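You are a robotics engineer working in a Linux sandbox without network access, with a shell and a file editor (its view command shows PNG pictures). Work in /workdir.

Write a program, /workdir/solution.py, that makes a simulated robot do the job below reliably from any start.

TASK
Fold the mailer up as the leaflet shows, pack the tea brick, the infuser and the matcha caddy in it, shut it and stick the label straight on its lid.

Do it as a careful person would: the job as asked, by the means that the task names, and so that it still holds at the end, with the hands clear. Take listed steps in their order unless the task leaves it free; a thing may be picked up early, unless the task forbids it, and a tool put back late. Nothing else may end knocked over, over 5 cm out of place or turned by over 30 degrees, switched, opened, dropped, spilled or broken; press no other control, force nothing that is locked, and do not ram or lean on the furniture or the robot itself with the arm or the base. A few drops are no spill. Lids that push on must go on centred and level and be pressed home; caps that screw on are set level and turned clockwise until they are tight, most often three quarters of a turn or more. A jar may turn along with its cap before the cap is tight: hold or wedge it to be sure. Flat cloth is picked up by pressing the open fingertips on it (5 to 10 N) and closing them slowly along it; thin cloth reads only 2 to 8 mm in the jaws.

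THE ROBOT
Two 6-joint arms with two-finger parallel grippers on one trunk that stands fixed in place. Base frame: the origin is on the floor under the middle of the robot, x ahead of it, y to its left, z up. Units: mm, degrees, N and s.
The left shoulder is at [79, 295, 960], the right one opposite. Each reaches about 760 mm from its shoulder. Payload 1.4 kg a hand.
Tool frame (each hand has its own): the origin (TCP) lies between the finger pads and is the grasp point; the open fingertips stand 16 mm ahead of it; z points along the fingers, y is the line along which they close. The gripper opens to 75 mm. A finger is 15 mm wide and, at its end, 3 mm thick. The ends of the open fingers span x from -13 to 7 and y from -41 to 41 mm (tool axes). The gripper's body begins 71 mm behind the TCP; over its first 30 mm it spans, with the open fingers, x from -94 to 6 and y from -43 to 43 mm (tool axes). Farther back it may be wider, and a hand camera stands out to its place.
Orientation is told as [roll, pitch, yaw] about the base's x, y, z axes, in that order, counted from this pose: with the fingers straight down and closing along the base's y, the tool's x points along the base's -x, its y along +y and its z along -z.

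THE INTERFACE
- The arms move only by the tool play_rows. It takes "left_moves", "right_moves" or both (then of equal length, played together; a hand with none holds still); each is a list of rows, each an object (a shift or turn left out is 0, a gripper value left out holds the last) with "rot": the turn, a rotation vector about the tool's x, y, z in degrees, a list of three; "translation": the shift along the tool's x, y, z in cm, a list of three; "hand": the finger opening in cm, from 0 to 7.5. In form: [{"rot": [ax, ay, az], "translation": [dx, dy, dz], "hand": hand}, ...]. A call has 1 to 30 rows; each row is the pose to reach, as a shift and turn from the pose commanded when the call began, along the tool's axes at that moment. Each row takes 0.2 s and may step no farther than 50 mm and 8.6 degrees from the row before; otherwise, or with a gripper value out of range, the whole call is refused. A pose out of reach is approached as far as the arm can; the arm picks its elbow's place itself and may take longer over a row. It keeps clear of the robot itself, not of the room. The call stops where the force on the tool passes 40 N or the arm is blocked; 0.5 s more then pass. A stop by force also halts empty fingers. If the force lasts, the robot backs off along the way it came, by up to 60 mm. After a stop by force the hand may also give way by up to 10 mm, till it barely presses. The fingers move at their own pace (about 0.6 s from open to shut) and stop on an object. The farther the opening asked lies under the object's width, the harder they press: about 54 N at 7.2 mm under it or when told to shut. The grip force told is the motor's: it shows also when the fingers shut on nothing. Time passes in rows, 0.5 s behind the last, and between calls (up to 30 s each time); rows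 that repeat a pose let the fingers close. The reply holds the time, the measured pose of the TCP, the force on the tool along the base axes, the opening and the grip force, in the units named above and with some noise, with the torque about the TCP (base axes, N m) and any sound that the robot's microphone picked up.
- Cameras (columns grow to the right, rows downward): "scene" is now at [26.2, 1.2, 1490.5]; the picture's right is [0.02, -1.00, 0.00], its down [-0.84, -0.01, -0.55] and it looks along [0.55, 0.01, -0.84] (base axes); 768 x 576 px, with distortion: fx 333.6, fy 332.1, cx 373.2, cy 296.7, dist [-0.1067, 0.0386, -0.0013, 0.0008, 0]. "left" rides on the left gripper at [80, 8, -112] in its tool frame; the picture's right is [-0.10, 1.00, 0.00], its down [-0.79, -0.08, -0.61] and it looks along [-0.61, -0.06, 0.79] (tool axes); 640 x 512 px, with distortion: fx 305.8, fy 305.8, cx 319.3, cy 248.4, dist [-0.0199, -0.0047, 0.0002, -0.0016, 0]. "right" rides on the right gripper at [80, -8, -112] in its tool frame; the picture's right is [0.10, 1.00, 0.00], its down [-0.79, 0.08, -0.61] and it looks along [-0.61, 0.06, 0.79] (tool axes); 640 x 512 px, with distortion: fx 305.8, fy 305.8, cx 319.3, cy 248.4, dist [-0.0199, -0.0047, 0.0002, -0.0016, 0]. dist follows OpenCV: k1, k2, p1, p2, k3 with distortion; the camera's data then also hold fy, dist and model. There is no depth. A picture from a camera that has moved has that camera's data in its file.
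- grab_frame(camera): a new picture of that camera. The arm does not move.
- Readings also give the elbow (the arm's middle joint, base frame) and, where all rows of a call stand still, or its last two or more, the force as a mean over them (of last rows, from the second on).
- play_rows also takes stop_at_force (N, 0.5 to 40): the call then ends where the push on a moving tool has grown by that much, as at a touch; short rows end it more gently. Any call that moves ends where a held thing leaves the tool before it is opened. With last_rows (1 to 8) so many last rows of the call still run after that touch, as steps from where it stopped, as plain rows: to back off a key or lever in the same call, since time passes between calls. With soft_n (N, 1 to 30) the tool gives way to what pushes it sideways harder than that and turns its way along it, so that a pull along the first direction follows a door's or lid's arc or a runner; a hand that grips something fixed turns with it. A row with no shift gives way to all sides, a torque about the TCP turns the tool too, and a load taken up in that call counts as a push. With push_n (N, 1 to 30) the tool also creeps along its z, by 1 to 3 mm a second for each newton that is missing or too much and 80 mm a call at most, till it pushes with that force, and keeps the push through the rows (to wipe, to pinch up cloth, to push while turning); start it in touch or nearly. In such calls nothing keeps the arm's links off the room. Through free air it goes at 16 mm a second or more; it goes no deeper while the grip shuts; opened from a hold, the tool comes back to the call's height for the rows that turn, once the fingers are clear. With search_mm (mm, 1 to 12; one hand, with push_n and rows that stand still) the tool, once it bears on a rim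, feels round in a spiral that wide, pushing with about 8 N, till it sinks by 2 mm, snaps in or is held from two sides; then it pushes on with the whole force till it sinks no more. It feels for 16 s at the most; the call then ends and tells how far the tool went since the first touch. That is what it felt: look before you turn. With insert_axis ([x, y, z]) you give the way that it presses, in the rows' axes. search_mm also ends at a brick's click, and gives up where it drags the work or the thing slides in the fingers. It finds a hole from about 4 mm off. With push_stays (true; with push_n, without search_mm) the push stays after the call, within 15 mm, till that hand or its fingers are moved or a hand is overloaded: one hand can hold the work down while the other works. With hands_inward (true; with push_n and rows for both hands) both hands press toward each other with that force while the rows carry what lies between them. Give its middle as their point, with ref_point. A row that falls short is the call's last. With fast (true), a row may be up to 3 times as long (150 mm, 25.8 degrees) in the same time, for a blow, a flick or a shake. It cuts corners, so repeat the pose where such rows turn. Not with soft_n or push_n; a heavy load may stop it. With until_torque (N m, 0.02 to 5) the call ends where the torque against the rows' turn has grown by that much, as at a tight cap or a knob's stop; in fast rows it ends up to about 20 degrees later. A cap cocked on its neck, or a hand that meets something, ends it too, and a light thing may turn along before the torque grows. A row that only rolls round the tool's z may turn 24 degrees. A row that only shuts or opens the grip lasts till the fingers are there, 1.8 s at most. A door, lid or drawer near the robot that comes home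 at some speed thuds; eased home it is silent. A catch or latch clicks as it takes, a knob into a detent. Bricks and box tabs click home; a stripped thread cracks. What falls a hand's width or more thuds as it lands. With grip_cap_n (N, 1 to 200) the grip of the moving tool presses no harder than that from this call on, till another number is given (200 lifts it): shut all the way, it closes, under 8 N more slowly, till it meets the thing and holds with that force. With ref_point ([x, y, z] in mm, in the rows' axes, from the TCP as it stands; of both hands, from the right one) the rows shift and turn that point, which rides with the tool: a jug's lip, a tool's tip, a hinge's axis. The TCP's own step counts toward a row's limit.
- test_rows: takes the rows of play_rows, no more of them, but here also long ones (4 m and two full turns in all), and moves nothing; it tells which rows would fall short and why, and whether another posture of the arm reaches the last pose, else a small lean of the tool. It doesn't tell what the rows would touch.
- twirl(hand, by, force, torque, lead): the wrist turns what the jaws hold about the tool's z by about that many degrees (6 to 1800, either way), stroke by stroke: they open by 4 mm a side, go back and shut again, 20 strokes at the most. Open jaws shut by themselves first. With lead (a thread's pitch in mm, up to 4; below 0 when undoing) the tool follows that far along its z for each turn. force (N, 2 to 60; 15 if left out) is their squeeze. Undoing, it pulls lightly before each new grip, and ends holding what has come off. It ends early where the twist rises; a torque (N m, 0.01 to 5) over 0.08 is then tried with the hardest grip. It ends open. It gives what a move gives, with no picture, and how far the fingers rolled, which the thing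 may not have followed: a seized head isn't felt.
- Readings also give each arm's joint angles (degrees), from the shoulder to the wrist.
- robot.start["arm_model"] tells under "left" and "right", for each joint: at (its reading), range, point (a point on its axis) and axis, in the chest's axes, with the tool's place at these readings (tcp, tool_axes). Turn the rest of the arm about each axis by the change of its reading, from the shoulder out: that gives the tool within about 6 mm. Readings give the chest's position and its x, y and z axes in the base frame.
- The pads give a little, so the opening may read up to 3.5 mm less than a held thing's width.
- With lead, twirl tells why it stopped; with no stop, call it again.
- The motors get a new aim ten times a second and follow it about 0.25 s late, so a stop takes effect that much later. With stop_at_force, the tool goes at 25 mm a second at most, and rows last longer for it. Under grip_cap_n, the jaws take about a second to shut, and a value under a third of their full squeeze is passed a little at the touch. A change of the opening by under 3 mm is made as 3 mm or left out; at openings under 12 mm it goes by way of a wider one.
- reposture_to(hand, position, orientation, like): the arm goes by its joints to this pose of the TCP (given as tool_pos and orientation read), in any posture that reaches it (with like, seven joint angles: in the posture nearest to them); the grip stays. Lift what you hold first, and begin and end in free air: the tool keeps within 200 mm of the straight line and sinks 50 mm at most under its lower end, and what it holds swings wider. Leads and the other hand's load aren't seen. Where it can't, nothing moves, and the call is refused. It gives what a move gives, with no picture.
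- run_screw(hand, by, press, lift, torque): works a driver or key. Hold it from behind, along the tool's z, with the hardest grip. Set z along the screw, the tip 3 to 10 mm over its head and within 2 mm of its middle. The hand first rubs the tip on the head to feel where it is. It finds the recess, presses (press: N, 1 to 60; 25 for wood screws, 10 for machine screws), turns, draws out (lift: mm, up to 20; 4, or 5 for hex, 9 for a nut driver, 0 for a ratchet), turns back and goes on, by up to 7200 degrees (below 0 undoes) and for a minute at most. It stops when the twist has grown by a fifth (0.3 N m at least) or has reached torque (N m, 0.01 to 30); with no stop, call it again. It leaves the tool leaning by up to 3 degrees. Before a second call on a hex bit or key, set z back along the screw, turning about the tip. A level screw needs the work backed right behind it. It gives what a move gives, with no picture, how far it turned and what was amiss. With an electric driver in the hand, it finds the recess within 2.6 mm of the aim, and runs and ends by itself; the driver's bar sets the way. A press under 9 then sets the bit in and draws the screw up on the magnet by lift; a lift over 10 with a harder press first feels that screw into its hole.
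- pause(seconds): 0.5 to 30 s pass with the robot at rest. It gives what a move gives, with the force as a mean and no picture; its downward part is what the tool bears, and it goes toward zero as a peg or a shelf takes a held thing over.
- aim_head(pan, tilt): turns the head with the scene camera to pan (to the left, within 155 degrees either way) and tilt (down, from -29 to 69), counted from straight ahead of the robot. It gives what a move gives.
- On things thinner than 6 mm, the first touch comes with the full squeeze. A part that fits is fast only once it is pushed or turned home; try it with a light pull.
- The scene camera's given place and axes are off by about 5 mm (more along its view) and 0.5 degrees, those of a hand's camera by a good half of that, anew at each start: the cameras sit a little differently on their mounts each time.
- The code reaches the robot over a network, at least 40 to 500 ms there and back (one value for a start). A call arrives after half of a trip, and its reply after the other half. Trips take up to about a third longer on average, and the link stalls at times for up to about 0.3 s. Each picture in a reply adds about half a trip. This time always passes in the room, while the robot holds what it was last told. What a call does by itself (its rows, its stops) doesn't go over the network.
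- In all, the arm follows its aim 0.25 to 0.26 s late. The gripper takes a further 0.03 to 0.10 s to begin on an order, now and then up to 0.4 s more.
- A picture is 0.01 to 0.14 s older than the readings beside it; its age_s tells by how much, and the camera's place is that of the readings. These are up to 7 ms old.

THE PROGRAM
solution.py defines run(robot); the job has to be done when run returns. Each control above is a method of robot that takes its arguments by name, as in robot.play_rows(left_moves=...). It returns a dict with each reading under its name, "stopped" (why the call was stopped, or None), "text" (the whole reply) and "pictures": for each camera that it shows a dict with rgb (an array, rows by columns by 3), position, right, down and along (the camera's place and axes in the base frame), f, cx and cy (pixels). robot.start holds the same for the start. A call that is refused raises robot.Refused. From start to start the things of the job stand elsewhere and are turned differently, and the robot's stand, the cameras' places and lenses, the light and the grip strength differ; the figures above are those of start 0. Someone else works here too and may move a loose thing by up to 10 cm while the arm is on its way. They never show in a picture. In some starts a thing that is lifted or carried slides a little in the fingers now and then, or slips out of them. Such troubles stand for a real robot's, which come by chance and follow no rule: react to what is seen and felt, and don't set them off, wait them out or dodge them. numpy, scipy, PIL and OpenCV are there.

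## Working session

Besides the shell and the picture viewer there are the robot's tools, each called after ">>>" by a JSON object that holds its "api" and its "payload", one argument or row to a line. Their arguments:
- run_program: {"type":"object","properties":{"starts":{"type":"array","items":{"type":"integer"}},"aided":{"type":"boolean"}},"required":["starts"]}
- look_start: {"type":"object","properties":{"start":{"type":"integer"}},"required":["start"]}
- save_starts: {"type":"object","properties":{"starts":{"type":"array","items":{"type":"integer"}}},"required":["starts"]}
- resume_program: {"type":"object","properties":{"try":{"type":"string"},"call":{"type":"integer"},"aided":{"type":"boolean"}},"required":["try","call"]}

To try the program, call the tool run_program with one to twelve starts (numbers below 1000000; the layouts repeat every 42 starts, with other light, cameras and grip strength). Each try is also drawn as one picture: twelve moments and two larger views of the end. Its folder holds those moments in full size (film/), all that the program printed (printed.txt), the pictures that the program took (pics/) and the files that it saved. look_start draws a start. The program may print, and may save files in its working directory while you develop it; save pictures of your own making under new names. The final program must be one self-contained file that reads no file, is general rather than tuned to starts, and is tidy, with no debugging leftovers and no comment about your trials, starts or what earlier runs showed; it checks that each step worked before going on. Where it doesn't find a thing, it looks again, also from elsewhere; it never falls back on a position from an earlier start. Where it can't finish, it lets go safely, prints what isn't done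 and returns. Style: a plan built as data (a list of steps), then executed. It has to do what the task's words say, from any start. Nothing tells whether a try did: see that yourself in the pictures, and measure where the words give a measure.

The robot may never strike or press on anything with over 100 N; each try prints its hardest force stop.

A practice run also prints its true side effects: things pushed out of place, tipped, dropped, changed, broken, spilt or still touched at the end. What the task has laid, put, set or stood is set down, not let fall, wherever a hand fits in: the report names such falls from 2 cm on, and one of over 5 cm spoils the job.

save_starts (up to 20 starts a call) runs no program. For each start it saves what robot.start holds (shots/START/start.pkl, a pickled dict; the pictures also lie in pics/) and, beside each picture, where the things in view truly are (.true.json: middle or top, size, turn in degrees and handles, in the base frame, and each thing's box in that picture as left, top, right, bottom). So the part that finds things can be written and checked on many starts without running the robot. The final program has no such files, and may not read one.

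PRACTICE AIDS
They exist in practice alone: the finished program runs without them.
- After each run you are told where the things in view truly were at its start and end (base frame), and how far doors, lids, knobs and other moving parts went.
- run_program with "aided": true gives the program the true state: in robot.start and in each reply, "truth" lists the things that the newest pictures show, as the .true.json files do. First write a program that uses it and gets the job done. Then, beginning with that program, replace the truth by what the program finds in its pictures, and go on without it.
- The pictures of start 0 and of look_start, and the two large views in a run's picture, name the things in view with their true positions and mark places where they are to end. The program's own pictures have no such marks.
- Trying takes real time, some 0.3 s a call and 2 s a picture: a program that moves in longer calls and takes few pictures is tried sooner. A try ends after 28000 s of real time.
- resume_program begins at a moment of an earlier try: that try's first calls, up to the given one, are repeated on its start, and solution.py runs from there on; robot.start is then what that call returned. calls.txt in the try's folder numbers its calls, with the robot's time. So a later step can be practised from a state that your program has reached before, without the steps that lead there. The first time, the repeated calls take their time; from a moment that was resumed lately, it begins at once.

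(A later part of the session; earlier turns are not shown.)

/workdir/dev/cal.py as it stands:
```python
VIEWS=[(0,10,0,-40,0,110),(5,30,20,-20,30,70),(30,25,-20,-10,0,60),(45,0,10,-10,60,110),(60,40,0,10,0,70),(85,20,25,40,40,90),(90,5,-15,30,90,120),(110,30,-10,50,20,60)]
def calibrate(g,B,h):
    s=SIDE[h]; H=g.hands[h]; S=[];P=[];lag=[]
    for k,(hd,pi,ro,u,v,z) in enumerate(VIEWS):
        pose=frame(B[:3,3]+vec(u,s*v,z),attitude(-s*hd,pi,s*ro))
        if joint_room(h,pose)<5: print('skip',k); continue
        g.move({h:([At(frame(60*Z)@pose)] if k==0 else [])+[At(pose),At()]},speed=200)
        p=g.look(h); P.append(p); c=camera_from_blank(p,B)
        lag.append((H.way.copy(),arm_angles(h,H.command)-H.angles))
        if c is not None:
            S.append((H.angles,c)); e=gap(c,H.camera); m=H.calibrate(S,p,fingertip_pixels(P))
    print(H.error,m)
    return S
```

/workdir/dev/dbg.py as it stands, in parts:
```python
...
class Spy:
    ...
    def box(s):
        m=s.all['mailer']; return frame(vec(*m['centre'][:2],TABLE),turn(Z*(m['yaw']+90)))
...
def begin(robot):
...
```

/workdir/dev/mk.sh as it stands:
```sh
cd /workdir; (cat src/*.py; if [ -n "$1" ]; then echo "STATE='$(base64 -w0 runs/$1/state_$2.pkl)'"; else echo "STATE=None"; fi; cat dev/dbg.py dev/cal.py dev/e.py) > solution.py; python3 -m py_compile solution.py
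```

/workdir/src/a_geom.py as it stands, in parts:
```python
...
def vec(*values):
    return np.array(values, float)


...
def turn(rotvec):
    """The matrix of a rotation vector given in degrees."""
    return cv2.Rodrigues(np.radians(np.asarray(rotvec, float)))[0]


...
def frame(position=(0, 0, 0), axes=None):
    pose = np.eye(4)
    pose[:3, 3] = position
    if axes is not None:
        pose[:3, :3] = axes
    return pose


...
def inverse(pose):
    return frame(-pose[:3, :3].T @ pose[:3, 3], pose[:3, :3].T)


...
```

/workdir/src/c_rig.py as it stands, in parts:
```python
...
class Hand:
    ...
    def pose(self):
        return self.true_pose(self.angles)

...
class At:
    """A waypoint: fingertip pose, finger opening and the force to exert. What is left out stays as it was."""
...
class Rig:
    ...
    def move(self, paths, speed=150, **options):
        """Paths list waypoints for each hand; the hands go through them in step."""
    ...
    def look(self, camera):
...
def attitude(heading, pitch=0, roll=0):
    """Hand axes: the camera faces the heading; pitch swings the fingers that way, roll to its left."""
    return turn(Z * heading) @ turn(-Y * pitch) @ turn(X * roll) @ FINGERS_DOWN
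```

>>> {"api": "resume_program", "payload": {
  "try": "006_start1",
  "call": 31,
  "aided": true
}}

```text
start 1: the program ran to its end; ended at 149 s after 46 calls; force stops 0; side effects: to box is still touched; to box back is still touched; picture: runs/013_start1/film.png
truly, at the start (base frame, mm): mailer middle [392.0, -33.0, 741.0], turned -89.0 degrees; tea brick middle [466.0, 345.0, 755.0], turned -75.0 degrees; mailer inside top [396.0, -33.0, 743.0], turned -89.0 degrees; infuser middle [546.0, 365.0, 757.0], turned -79.0 degrees; matcha caddy middle [386.0, 338.0, 757.0], turned -79.0 degrees; label middle [458.0, -340.0, 815.0], turned -92.0 degrees; label feeder middle [498.0, -341.0, 777.0], turned -92.0 degrees; mailer right inner wall middle [396.0, -215.0, 741.0], turned to 0.0 degrees (shut 90.0, open 0.0); mailer right wall top middle [395.0, -185.0, 741.0], turned to 0.0 degrees (shut 90.0, open 0.0); order tray middle [470.0, 349.0, 744.0], turned -79.0 degrees; mailer right front ear middle [313.0, -149.0, 741.0], turned to -0.0 degrees (shut 90.0, open 0.0); mailer right outer wall middle [395.0, -154.0, 741.0], turned to -0.0 degrees (shut 90.0, open 0.0); mailer right back ear middle [476.0, -146.0, 741.0], turned to 0.0 degrees (shut 90.0, open 0.0); mailer front wall middle [309.0, -35.0, 741.0], turned to 0.0 degrees (shut 90.0, open 0.0)
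truly, at the end (base frame, mm): mailer middle [396.0, -34.0, 741.0], turned -87.0 degrees; tea brick middle [466.0, 345.0, 755.0], turned -75.0 degrees; mailer inside top [400.0, -33.0, 743.0], turned -87.0 degrees; infuser middle [546.0, 365.0, 757.0], turned -79.0 degrees; matcha caddy middle [386.0, 338.0, 757.0], turned -79.0 degrees; label middle [458.0, -340.0, 815.0], turned -92.0 degrees; mailer left outer wall middle [389.0, 87.0, 742.0], turned to 0.0 degrees (shut 90.0, open 0.0); mailer left back ear middle [471.0, 85.0, 742.0], turned to 0.1 degrees (shut 90.0, open 0.0); mailer right front ear middle [321.0, -152.0, 742.0], turned to -0.0 degrees (shut 90.0, open 0.0); mailer front wall middle [314.0, -38.0, 742.0], turned to 1.2 degrees (shut 90.0, open 0.0); mailer left wall top middle [388.0, 118.0, 742.0], turned to -0.0 degrees (shut 90.0, open 0.0); mailer back wall middle [479.0, -29.0, 741.0], turned to 0.0 degrees (shut 90.0, open 0.0); mailer left front ear middle [308.0, 76.0, 742.0], turned to 0.0 degrees (shut 90.0, open 0.0); mailer left inner wall middle [386.0, 148.0, 742.0], turned to -0.0 degrees (shut 90.0, open 0.0); mailer left lid wing middle [556.0, 78.0, 742.0], turned to 0.0 degrees (shut 90.0, open 0.0); mailer right outer wall middle [403.0, -154.0, 742.0], turned to 0.1 degrees (shut 90.0, open 0.0)
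truly, parts that move: mailer right inner wall turns from 90 (shut) to 0 (open) degrees: 0 at the start, 0 to 0 on the way, -0 at the end; mailer right wall top turns from 90 (shut) to 0 (open) degrees: 0 at the start, 0 to 0 on the way, -0 at the end; mailer right front ear turns from 90 (shut) to 0 (open) degrees: -0 at the start, -0 to -0 on the way, -0 at the end; mailer right outer wall turns from 90 (shut) to 0 (open) degrees: -0 at the start, -0 to 0.1 on the way, 0.1 at the end; mailer right back ear turns from 90 (shut) to 0 (open) degrees: 0 at the start, 0 to 0 on the way, 0 at the end; mailer front wall turns from 90 (shut) to 0 (open) degrees: 0 at the start, 0 to 1.3 on the way, 1.2 at the end; mailer left inner wall turns from 90 (shut) to 0 (open) degrees: 0 at the start, 0 to 0 on the way, -0 at the end; mailer left wall top turns from 90 (shut) to 0 (open) degrees: 0 at the start, 0 to 0 on the way, -0 at the end
  [37]  [-55.  -48.6  37.8] F[-0.5 -0.9  2. ] fw=1 ([396.0, -34.0, 741.0], -87.0, 0)
  [39] free [-104.5  -56.8   23.5] F[ 0.4  1.1 -2.9] fw=1 ([396.0, -34.0, 741.0], -87.0, 0)
  [41]  [-102.2  -60.4    0.8] F[ 3.   1.1 -3.8]  ([396.0, -34.0, 741.0], -87.0, 0)
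  [43] 12 [-84.8 -53.6  18.5] F[ 0.1 -0.8  1.7] fw=1 ([396.0, -34.0, 741.0], -87.0, 0)
  [45] 25 [-85.5 -54.8  25.7] F[-1.5 -1.5  4.3] fw=1 ([396.0, -34.0, 741.0], -87.0, 0)
  [47] 45 [-90.7 -59.6  33.3] F[-1.2 -1.   4.4] fw=1 ([396.0, -34.0, 741.0], -87.0, 0)
  [49] free [-122.6  -60.8   39.8] F[ 0.5  0.6 -1.6] fw=1 ([396.0, -34.0, 741.0], -87.0, 0)
SAVED 49  t=71 real=50
  [53] held [-80.6 -59.3  42.6] F[-0.2 -1.2  4.8] fw=1 ([396.0, -34.0, 741.0], -87.0, 0)
  [55] free [-126.7  -61.2    5.3] F[ 0.4  1.  -3.9] fw=1 ([396.0, -34.0, 741.0], -87.0, 0)
  [57] held [-60.  -59.9  39.8] F[-0.3 -0.9  2.9] fw=1 ([396.0, -34.0, 741.0], -87.0, 0)
  [59] free [-127.3  -60.8    7.3] F[ 0.5  1.1 -3.8] fw=1 ([396.0, -34.0, 741.0], -87.0, 0)
  [61] held [-44.  -59.3  40.4] F[-0.3 -0.9  2.4] fw=1 ([396.0, -34.0, 741.0], -87.0, 0)
  [63] free [-127.2  -61.1    6.8] F[ 0.2  0.7 -3.7] fw=1 ([396.0, -34.0, 741.0], -87.0, 0)
  [65] held [-31.7 -59.8  33. ] F[-0.2 -0.5  1.8] fw=1 ([396.0, -34.0, 741.0], -87.0, 0)
  [67] free [-127.7  -60.6    5.9] F[ 0.2  0.2 -1.9] fw=1 ([396.0, -34.0, 741.0], -87.0, 0)
  [69] held [-22.1 -59.9  23.9] F[ 0.1 -0.   0.5] fw=1 ([396.0, -34.0, 741.0], -87.0, 0)
  [71] free [-127.8  -61.6    6.7] F[ 0.5  1.1 -4.3] fw=1 ([396.0, -34.0, 741.0], -87.0, 0)
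  [73] held [-18.2 -60.8  11.3] F[ 0.3  0.3 -0.4] fw=1 ([396.0, -34.0, 741.0], -87.0, 0)
  [75] free [-127.2  -62.4    5.8] F[ 0.2  1.  -4. ] fw=1 ([396.0, -34.0, 741.0], -87.0, 0)
  [77] later [-127.2  -62.4    5.8] F[ 0.2  1.  -4. ] fw=1 ([396.0, -34.0, 741.0], -87.0, 0)
```

```bash
cd /workdir; cat > dev/e.py <<'EOF'
def run(robot):
    robot,g,S=begin(robot); B=robot.box(); off=[vec(6,0,0)]
    P=lambda u,v,z,R,grip=None,push=None: At(robot.box()@frame(vec(u,v,z),R)@frame(-off[0]),grip,None if push is None else B[:3,:3]@vec(*push))
    L=attitude(90,45)
    g.move(dict(right=[P(0,-50,60,L,75),P(0,-50,12,L)]))
    g.move(dict(right=[P(0,-50,2.8,L),P(0,-50,2.8,L,push=(0,0,-22))]),speed=20)
    for grip,ramp,pitch,f in ((75,0,0,2),(75,0,0,4),(75,10,0,2),(75,10,0,4),(75,10,20,2),(75,30,0,2),(75,30,0,4),(75,30,20,4),(75,50,0,3),(75,50,0,6),(75,65,0,5),(0,30,0,3),(0,50,0,4)):
        R=turn(X*-ramp)@attitude(0,pitch); off[0]=vec(6,grip/2,0); o=''
        g.move(dict(left=[P(0,215,30,R,grip),P(0,213,8,R)]))
        g.move(dict(left=[P(0,212,0,R),P(0,212,0,R,push=(0,0,-2)),P(0,207,0,R,push=(0,-f-1,-3))]),speed=20)
        o+=f" {(inverse(robot.box())@g.hands['left'].pose@frame(off[0]))[1:3,3]}"
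        for z in (4,10,20):
            g.move(dict(left=[P(0,207-z/10,z,R,push=(0,-f,0))]),speed=15); g.look('left'); T=robot.T
            o+=f" | {(inverse(robot.box())@g.hands['left'].pose@frame(off[0]))[1:3,3]} "+','.join(f"{T['mailer left '+n]['now']:.0f}" if 'mailer left '+n in T else '?' for n in ('outer wall','wall top','inner wall'))
        g.move(dict(left=[P(0,225,20,R,push=(0,0,0))]),speed=60); g.look('left'); T=robot.T
        o+=" free "+','.join(f"{T['mailer left '+n]['now']:.1f}" if 'mailer left '+n in T else '?' for n in ('outer wall','wall top','inner wall'))
        print(robot.n,grip,ramp,pitch,f,o)
        g.move(dict(left=[P(0,225,35,R),P(0,190,35,R),P(0,190,8,R),P(0,190,2,R,push=(0,0,-3)),P(0,190,20,R,push=(0,0,0))]),speed=80)
EOF
sh dev/mk.sh 006_start1 31
```

```text
(no output)
```

>>> {"api": "resume_program", "payload": {
  "try": "006_start1",
  "call": 31,
  "aided": true
}}

```text
start 1: the program ran to its end; ended at 201 s after 145 calls; force stops 0; side effects: to box is still touched; picture: runs/014_start1/film.png
truly, at the start (base frame, mm): mailer middle [392.0, -33.0, 741.0], turned -89.0 degrees; tea brick middle [466.0, 345.0, 755.0], turned -75.0 degrees; mailer inside top [396.0, -33.0, 743.0], turned -89.0 degrees; infuser middle [546.0, 365.0, 757.0], turned -79.0 degrees; matcha caddy middle [386.0, 338.0, 757.0], turned -79.0 degrees; label middle [458.0, -340.0, 815.0], turned -92.0 degrees; label feeder middle [498.0, -341.0, 777.0], turned -92.0 degrees; mailer right inner wall middle [396.0, -215.0, 741.0], turned to 0.0 degrees (shut 90.0, open 0.0); mailer right wall top middle [395.0, -185.0, 741.0], turned to 0.0 degrees (shut 90.0, open 0.0); order tray middle [470.0, 349.0, 744.0], turned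 -79.0 degrees; mailer right front ear middle [313.0, -149.0, 741.0], turned to -0.0 degrees (shut 90.0, open 0.0); mailer right outer wall middle [395.0, -154.0, 741.0], turned to -0.0 degrees (shut 90.0, open 0.0); mailer right back ear middle [476.0, -146.0, 741.0], turned to 0.0 degrees (shut 90.0, open 0.0); mailer front wall middle [309.0, -35.0, 741.0], turned to 0.0 degrees (shut 90.0, open 0.0)
truly, at the end (base frame, mm): mailer middle [392.0, -33.0, 741.0], turned -89.0 degrees; tea brick middle [466.0, 345.0, 755.0], turned -75.0 degrees; mailer inside top [396.0, -33.0, 743.0], turned -89.0 degrees; matcha caddy middle [386.0, 338.0, 757.0], turned -79.0 degrees; label middle [458.0, -340.0, 815.0], turned -92.0 degrees; mailer left inner wall middle [388.0, 149.0, 742.0], turned to 0.1 degrees (shut 90.0, open 0.0); mailer right outer wall middle [395.0, -154.0, 742.0], turned to 0.3 degrees (shut 90.0, open 0.0); mailer left wall top middle [389.0, 119.0, 742.0], turned to -0.1 degrees (shut 90.0, open 0.0); mailer left outer wall middle [389.0, 88.0, 742.0], turned to 0.0 degrees (shut 90.0, open 0.0); mailer right wall top middle [396.0, -185.0, 742.0], turned to -0.0 degrees (shut 90.0, open 0.0); mailer right front ear middle [314.0, -149.0, 742.0], turned to 0.0 degrees (shut 90.0, open 0.0); mailer right back ear middle [477.0, -145.0, 742.0], turned to 0.1 degrees (shut 90.0, open 0.0); mailer front wall middle [310.0, -35.0, 742.0], turned to 0.1 degrees (shut 90.0, open 0.0); mailer back wall middle [476.0, -31.0, 741.0], turned to 0.0 degrees (shut 90.0, open 0.0); mailer right inner wall middle [397.0, -215.0, 742.0], turned to -0.0 degrees (shut 90.0, open 0.0); mailer left back ear middle [471.0, 83.0, 742.0], turned to 0.0 degrees (shut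 90.0, open 0.0)
truly, parts that move: mailer right inner wall turns from 90 (shut) to 0 (open) degrees: 0 at the start, 0 to 0 on the way, -0 at the end; mailer right wall top turns from 90 (shut) to 0 (open) degrees: 0 at the start, 0 to 0 on the way, -0 at the end; mailer right front ear turns from 90 (shut) to 0 (open) degrees: -0 at the start, -0 to -0 on the way, 0 at the end; mailer right outer wall turns from 90 (shut) to 0 (open) degrees: -0 at the start, -0 to 0.4 on the way, 0.3 at the end; mailer right back ear turns from 90 (shut) to 0 (open) degrees: 0 at the start, 0 to 0.1 on the way, 0.1 at the end; mailer front wall turns from 90 (shut) to 0 (open) degrees: 0 at the start, 0 to 0.2 on the way, 0.1 at the end; mailer left inner wall turns from 90 (shut) to 0 (open) degrees: 0 at the start, -0.1 to 3.4 on the way, 0.1 at the end; mailer left wall top turns from 90 (shut) to 0 (open) degrees: 0 at the start, -0.1 to 3.9 on the way, -0.1 at the end
43 75 0 0 2  [202.4   1.7] | [202.6   3.7] 0,0,0 | [197.6   9.6] 0,0,0 | [196.8  19.5] 0,0,0 free 0.0,0.2,0.0
54 75 0 0 4  [201.5   1. ] | [201.6   3.9] 0,0,0 | [187.3  10.4] 1,0,0 | [183.1  19.2] 1,0,0 free 1.0,0.4,0.2
65 75 10 0 2  [209.3  -0.2] | [201.9   2.7] 0,0,-0 | [201.7   9.1] 3,1,1 | [195.4  20.7] 0,1,1 free 0.3,1.2,1.3
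76 75 10 0 4  [201.1   0.3] | [201.2   2. ] 0,-0,0 | [201.3   8.5] 2,1,1 | [199.7  20.6] 6,4,3 free -0.0,0.6,0.8
87 75 10 20 2  [211.   -0.2] | [202.1   4.3] 0,-0,0 | [197.   12.6] 0,-0,0 | [196.3  22.3] 0,-0,0 free 0.0,-0.1,0.1
98 75 30 0 2  [210.1   0.9] | [201.1   5.4] 0,-0,0 | [199.1  11.5] 0,-0,0 | [198.6  22.1] 0,-0,0 free 0.0,-0.1,0.1
109 75 30 0 4  [205.8   1.4] | [198.2   6.3] 0,-0,0 | [191.8  14.5] 0,-0,0 | [189.5  24.2] 0,-0,0 free 0.0,-0.1,0.1
120 75 30 20 4  [210.5   0.6] | [197.3   6.4] 0,-0,-0 | [191.1  15.4] 0,-0,-0 | [190.5  25.1] 0,-0,-0 free 0.1,-0.1,-0.0
131 75 50 0 3  [209.1   2.8] | [199.6   6.8] 0,-0,0 | [198.4  13.6] 0,-0,0 | [198.1  22.7] 0,-0,0 free 0.0,-0.1,0.1
142 75 50 0 6  [199.1   4. ] | [198.8   6.3] 0,-0,0 | [198.7  11.6] 2,1,1 | [197.5  21.1] 5,3,3 free -0.0,0.8,1.0
153 75 65 0 5  [207.2   3.6] | [199.4   6.5] 0,-0,0 | [198.9  11.6] 2,1,1 | [195.5  22.1] 0,1,1 free 0.4,1.2,1.3
164 0 30 0 3  [209.8   0.5] | [200.8   4.6] 0,-0,0 | [198.  11.] 0,-0,0 | [196.2  23.9] 0,-0,0 free 0.0,-0.1,0.1
175 0 50 0 4  [206.9   2.2] | [196.4  10.7] 0,-0,0 | [195.9  16. ] 0,-0,0 | [194.7  25.6] 0,-0,0 free 0.0,-0.1,0.1
```

```bash
cd /workdir; ls; ls runs dev src; cat src/a_geom.py src/b_camera.py
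```

```text
__pycache__
dev
pics
runs
shots
solution.py
src
start0
dev:
base.py
cal.py
calfit.pkl
cam.py
dbg.py
e.py
fit.py
kin.py
lib0.py
mk.sh
mont.py
t1.py
t2.py
t3.py
t4.py
t5.py
t6.py
t7.py
t8.py
t9.py

runs:
002_start4
003_start1
004_start1
004_start16
004_start9
005_start1
006_start1
007_start1
008_start1
009_start1
010_start1
011_start1
012_start1
013_start1
014_start1

src:
a_geom.py
b_camera.py
c_rig.py
import copy

import cv2
import numpy as np
from scipy import ndimage
from scipy.optimize import least_squares
from scipy.spatial import cKDTree
from scipy.spatial.transform import Rotation

# ---------------------------------------------------------------- geometry

HANDS = ("left", "right")
SIDE = {"left": 1, "right": -1}
OTHER = {"left": "right", "right": "left"}
X, Y, Z = np.eye(3)
FINGERS_DOWN = np.diag([-1.0, 1.0, -1.0])
TIP = 16.0
TABLE = 740.0
CARD = 2.8


def vec(*values):
    return np.array(values, float)


def unit(v):
    v = np.asarray(v, float)
    return v / np.linalg.norm(v, axis=-1, keepdims=True)


def sin(degrees):
    return np.sin(np.radians(degrees))


def cos(degrees):
    return np.cos(np.radians(degrees))


def atan(y, x):
    return np.degrees(np.arctan2(y, x))


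def turn(rotvec):
    """The matrix of a rotation vector given in degrees."""
    return cv2.Rodrigues(np.radians(np.asarray(rotvec, float)))[0]


def rotvec(matrix):
    return Rotation.from_matrix(matrix).as_rotvec(degrees=True)


def frame(position=(0, 0, 0), axes=None):
    pose = np.eye(4)
    pose[:3, 3] = position
    if axes is not None:
        pose[:3, :3] = axes
    return pose


def nudge(six):
    """The pose of a shift (mm) and a rotation vector (degrees)."""
    return frame(six[:3], turn(six[3:6]))


def inverse(pose):
    return frame(-pose[:3, :3].T @ pose[:3, 3], pose[:3, :3].T)


def carry(pose, points):
    return np.asarray(points, float) @ pose[:3, :3].T + pose[:3, 3]


def gap(pose, other):
    """Shift and turn that lead from the other pose to this one."""
    return np.r_[pose[:3, 3] - other[:3, 3], rotvec(pose[:3, :3] @ other[:3, :3].T)]


# ---------------------------------------------------------------- the arms

UPPER_ARM, FOREARM, ELBOW_CRANK, WRIST_LINK = 264.0, 252.24, 13.76, 74.0
WRIST_TO_TIP = vec(44.0, 0.0, 166.3 + TIP)
JOINT_LOW = vec(-140, -88, 22, -88, -88, -118)
JOINT_HIGH = vec(140, 118, 175, 88, 88, 118)


def arm_chain(hand, q):
    """Fingertip pose and the places of shoulder, elbow and wrist joints at the angles q."""
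    swing = turn(Z * q[0])
    pitch = q[1] + q[2] - 90 + q[3]
    shoulder = vec(60, 300 * SIDE[hand], 960) + 20 * swing[:, 0]
    elbow = shoulder + UPPER_ARM * swing @ vec(sin(q[1]), 0, cos(q[1]))
    lean = q[1] + q[2] - ELBOW_CRANK
    cuff = elbow + FOREARM * swing @ vec(sin(lean), 0, cos(lean))
    link = swing @ turn(Y * pitch)
    wrist = cuff + WRIST_LINK * link[:, 0]
    axes = link @ turn(Z * q[4]) @ turn(Y * 90) @ turn(Z * q[5])
    return frame(wrist + axes @ WRIST_TO_TIP, axes), [shoulder, elbow, cuff, wrist, wrist + 60 * link[:, 2]]


def arm_levers(hand, q):
    """How the fingertips move with each joint, in metres per radian."""
    pose, (shoulder, elbow, cuff, wrist, motor) = arm_chain(hand, q)
    across = turn(Z * q[0])[:, 1]
    axes = [Z, across, across, across, unit(motor - wrist), pose[:3, 2]]
    pivots = [vec(60, 300 * SIDE[hand], 0), shoulder, elbow, cuff, wrist, wrist]
    return np.cross(axes, pose[:3, 3] - pivots).T / 1000


def arm_angles(hand, pose):
    """The joint angles that put the fingertips at the pose."""
    axes = pose[:3, :3]
    wrist = pose[:3, 3] - axes @ WRIST_TO_TIP - vec(60, 300 * SIDE[hand], 960)
    swing = atan(wrist[1], wrist[0])
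    local = turn(-Z * swing) @ axes
    pitch = atan(-local[2, 2], local[0, 2])
    splay = atan(local[1, 2], np.hypot(local[0, 2], local[2, 2]))
    rest = (turn(Y * pitch) @ turn(Z * splay) @ turn(Y * 90)).T @ local
    out = np.hypot(wrist[0], wrist[1]) - 20 - WRIST_LINK * cos(pitch)
    up = wrist[2] + WRIST_LINK * sin(pitch)
    cosine = (out**2 + up**2 - UPPER_ARM**2 - FOREARM**2) / (2 * UPPER_ARM * FOREARM)
    bend = np.degrees(np.arccos(np.clip(cosine, -1, 1))) - 200 * max(cosine - 1, 0)
    lift = 90 - atan(up, out) - atan(FOREARM * sin(bend), UPPER_ARM + FOREARM * cos(bend))
    elbow = bend + ELBOW_CRANK
    return vec(swing, lift, elbow, pitch - lift - elbow + 90, splay, atan(rest[1, 0], rest[0, 0]))


def joint_room(hand, pose):
    q = arm_angles(hand, pose)
    return min((q - JOINT_LOW).min(), (JOINT_HIGH - q).min())


# ---------------------------------------------------------------- pictures


class Picture:
    """A picture with its camera; pose holds the camera's right, down and along axes."""

    def __init__(self, data):
        axes = Rotation.from_matrix(np.column_stack([data["right"], data["down"], data["along"]])).as_matrix()
        self.pose = frame(data["position"], axes)
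        self.focal = vec(data["f"], data.get("fy", data["f"]))
        self.centre = vec(data["cx"], data["cy"])
        self.dist = np.array(data.get("dist", np.zeros(5)), float)
        self.rgb = np.ascontiguousarray(data["rgb"])

    def placed(self, pose):
        other = copy.copy(self)
        other.pose = pose
        return other

    def project(self, points):
        local = (np.asarray(points, float) - self.pose[:3, 3]) @ self.pose[:3, :3]
        depth = np.maximum(local[..., 2], 1)
        x, y = local[..., 0] / depth, local[..., 1] / depth
        k1, k2, p1, p2, k3 = self.dist
        r = np.minimum(x * x + y * y, 3)
        a, b = np.clip(x, -2, 2), np.clip(y, -2, 2)
        bent = [x * k + 2 * p1 * a * b + p2 * (r + 2 * a * a), y * k + p1 * (r + 2 * b * b) + 2 * p2 * a * b]
        return np.stack(bent, -1) * self.focal + self.centre

    def rays(self, pixels):
        matrix = np.array([[self.focal[0], 0, self.centre[0]], [0, self.focal[1], self.centre[1]], [0, 0, 1]])
        pixels = np.asarray(pixels, float).reshape(-1, 1, 2)
        flat = cv2.undistortPointsIter(pixels, matrix, self.dist, None, None, (3, 30, 1e-6)).reshape(-1, 2)
        return np.c_[flat, np.ones(len(flat))] @ self.pose[:3, :3].T

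    def on_level(self, pixels, height):
        rays = self.rays(pixels)
        return self.pose[:3, 3] + rays * ((height - self.pose[2, 3]) / np.minimum(rays[:, 2], -1e-3))[:, None]

    def shows(self, pixels, border=5):
        return ((pixels > border) & (pixels < vec(*self.rgb.shape[1::-1]) - 1 - border)).all(-1)


def sample(image, pixels):
    return ndimage.map_coordinates(image, [pixels[..., 1], pixels[..., 0]], order=1, mode="nearest")


def card_colours(rgb):
    """Brightness, warmth and the mask of brown card."""
    red, green, blue = cv2.split(cv2.GaussianBlur(rgb.astype(np.float32), (0, 0), 0.7))
    light = (red + green + blue) / 3
    warm = red - blue
    mask = (warm > 0.17 * (light + 25)) & (light > 22) & (green > blue + 0.3 * warm) & (green < red)
    return light, warm, mask.astype(np.uint8)


def card_outline(picture, near):
    """Places and outward normals of the edge between the table and the card nearest to a point."""
    light, warm, mask = card_colours(picture.rgb)
    _, labels, stats, middles = cv2.connectedComponentsWithStats(cv2.morphologyEx(mask, cv2.MORPH_OPEN, np.ones((3, 3))))
    if len(stats) < 2:
        return np.zeros((0, 2)), np.zeros((0, 2))
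    mask = labels == 1 + stats[1:, cv2.CC_STAT_AREA].argmax()
    contours = cv2.findContours(mask.astype(np.uint8), cv2.RETR_LIST, cv2.CHAIN_APPROX_NONE)[0]
    pixels = np.vstack([contour[:, 0] for contour in contours]).astype(float)
    pixels = pixels[picture.shows(pixels)]
    soft = cv2.GaussianBlur(warm, (0, 0), 1.2)
    normals = unit(1e-6 - np.c_[tuple(sample(cv2.Sobel(soft, cv2.CV_32F, *way), pixels) for way in ((1, 0), (0, 1)))])
    steps = np.arange(-3.5, 3.6, 0.5)
    profile = sample(warm, pixels[:, None] + steps[:, None] * normals[:, None])
    inside, outside = profile[:, :2].mean(1, keepdims=True), profile[:, -2:].mean(1, keepdims=True)
    shift = steps[0] - 0.25 + 0.5 * np.clip((profile - outside) / (inside - outside + 1e-6), 0, 1).sum(1)
    beyond = sample(light, pixels[:, None] + vec(3, 5, 8)[:, None] * normals[:, None]).max(1)
    clean = ((inside - outside)[:, 0] > 0.6 * np.median(warm[mask])) & (beyond > 0.75 * np.median(light[mask]))
    return (pixels + shift[:, None] * normals)[clean], normals[clean]


def along_edges(polygons, step):
    """Points along closed polygons, with the directions of their edges."""
    points, ways = [], []
    for polygon in polygons:
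        for a, b in zip(polygon, np.roll(polygon, -1, 0)):
            count = max(1, int(np.linalg.norm(b - a) / step))
            points.append(a + np.outer((np.arange(count) + 0.5) / count, b - a))
            ways.append(np.tile(unit(b - a), (count, 1)))
    return np.vstack(points), np.vstack(ways)


BLANK_HALF = [
    (-99.5, 0), (-101, 5.5), (-105, 9.3), (-110, 11), (-110, 90), (-108, 90), (-106.5, 116.5), (-92.7, 140),
    (-62.5, 140), (-59, 136), (-56.7, 137), (-56.7, 148), (-53.3, 148), (-50.5, 207), (50.5, 207), (53.3, 148),
    (56.7, 148), (56.7, 137), (59, 136), (62.5, 140), (92.7, 140), (106.5, 116.5), (108, 90), (110.3, 90),
    (110.5, 82), (113.3, 82), (115, 91), (120, 99.5), (126, 106.3), (133, 111.7), (145, 119.5), (158.5, 127),
    (195, 127), (210, 83), (218, 82), (218, 77), (245, 77), (253.4, 75.3), (260.6, 70.6), (265.3, 63.4),
    (267, 55), (267, 0)]
BLANK = np.array(BLANK_HALF + [(u, -v) for u, v in BLANK_HALF[-2:0:-1]], float)
SLOTS = [(np.array([(17.2, 83.5), (41, 83.5), (41, 88.6), (17.2, 88.6)]) * (a, b))[::a * b]
         for a in (1, -1) for b in (1, -1)]
BLANK_POINTS, BLANK_WAYS = along_edges([BLANK] + SLOTS, 0.5)


def fit_blank(picture, blank, vary, spread, scales):
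    """Fits the flat blank's outline. vary(x) gives the poses of camera and blank; returns x and the share that fits."""
    pixels, normals = card_outline(picture, blank[:3, 3])
    x = np.zeros(len(spread))
    if len(pixels) < 100:
        return x, 0.0
    ahead = pixels + normals[:, ::-1] * (-1, 1)
    for scale in scales:
        camera, pose = vary(x)
        view = picture.placed(inverse(pose) @ camera)
        seen = view.on_level(pixels, CARD)[:, :2]
        ways = unit(view.on_level(ahead, CARD)[:, :2] - seen)
        weight = 1.5 * min(scale, 10)
        far, index = cKDTree(np.c_[BLANK_POINTS, weight * BLANK_WAYS]).query(np.c_[seen, weight * ways])
        close = far < 3 * scale + 3
        if close.sum() < 50:
            return x, 0.0
        points = np.c_[BLANK_POINTS[index[close]], np.full(close.sum(), CARD)]
        steps = np.c_[BLANK_WAYS[index[close]], np.zeros(close.sum())]
        across = unit(view.project(points + steps) - view.project(points))[:, ::-1] * (-1, 1)

        def misfit(trial):
            camera, pose = vary(trial)
            off = picture.placed(camera).project(carry(pose, points)) - pixels[close]
            return np.r_[(off * across).sum(1), np.tile(0.3 * scale * trial / spread, int(3 * scale))]

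        result = least_squares(misfit, x, loss="cauchy", f_scale=scale, max_nfev=5)
        x = result.x
    return x, (np.abs(result.fun[:close.sum()]) < 1).sum() / len(pixels)


def camera_from_blank(picture, blank):
    """The true pose of a camera that sees the flat blank, or None."""
    x, share = fit_blank(picture, blank, lambda x: (picture.pose @ nudge(x), blank), vec(10, 10, 10, 4, 4, 4),
                         (30, 20, 12, 8, 5, 3, 2, 1, 0.7, 0.5, 0.5))
    return picture.pose @ nudge(x) if share > 0.65 else None


def fingertip_pixels(pictures):
    """Where the ends of the two open fingers show in a hand camera's pictures."""
    red = np.median([picture.rgb[175:270, :, 0] for picture in pictures], 0).astype(np.float32)
    tips = []
    for left in (205, 360):
        patch = cv2.resize(red[:, left:left + 75], None, fx=4, fy=4, interpolation=cv2.INTER_CUBIC)
        dark = patch < (np.percentile(patch, 5) + np.percentile(patch, 70)) / 2
        _, labels, stats, _ = cv2.connectedComponentsWithStats(dark.astype(np.uint8))
        rows, columns = np.nonzero(labels == 1 + stats[1:, cv2.CC_STAT_AREA].argmax())
        tips.append((left + (columns[:300].mean() - 1.5) / 4, 175 + (rows[:300].mean() - 1.5) / 4))
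    return np.array(tips)
```

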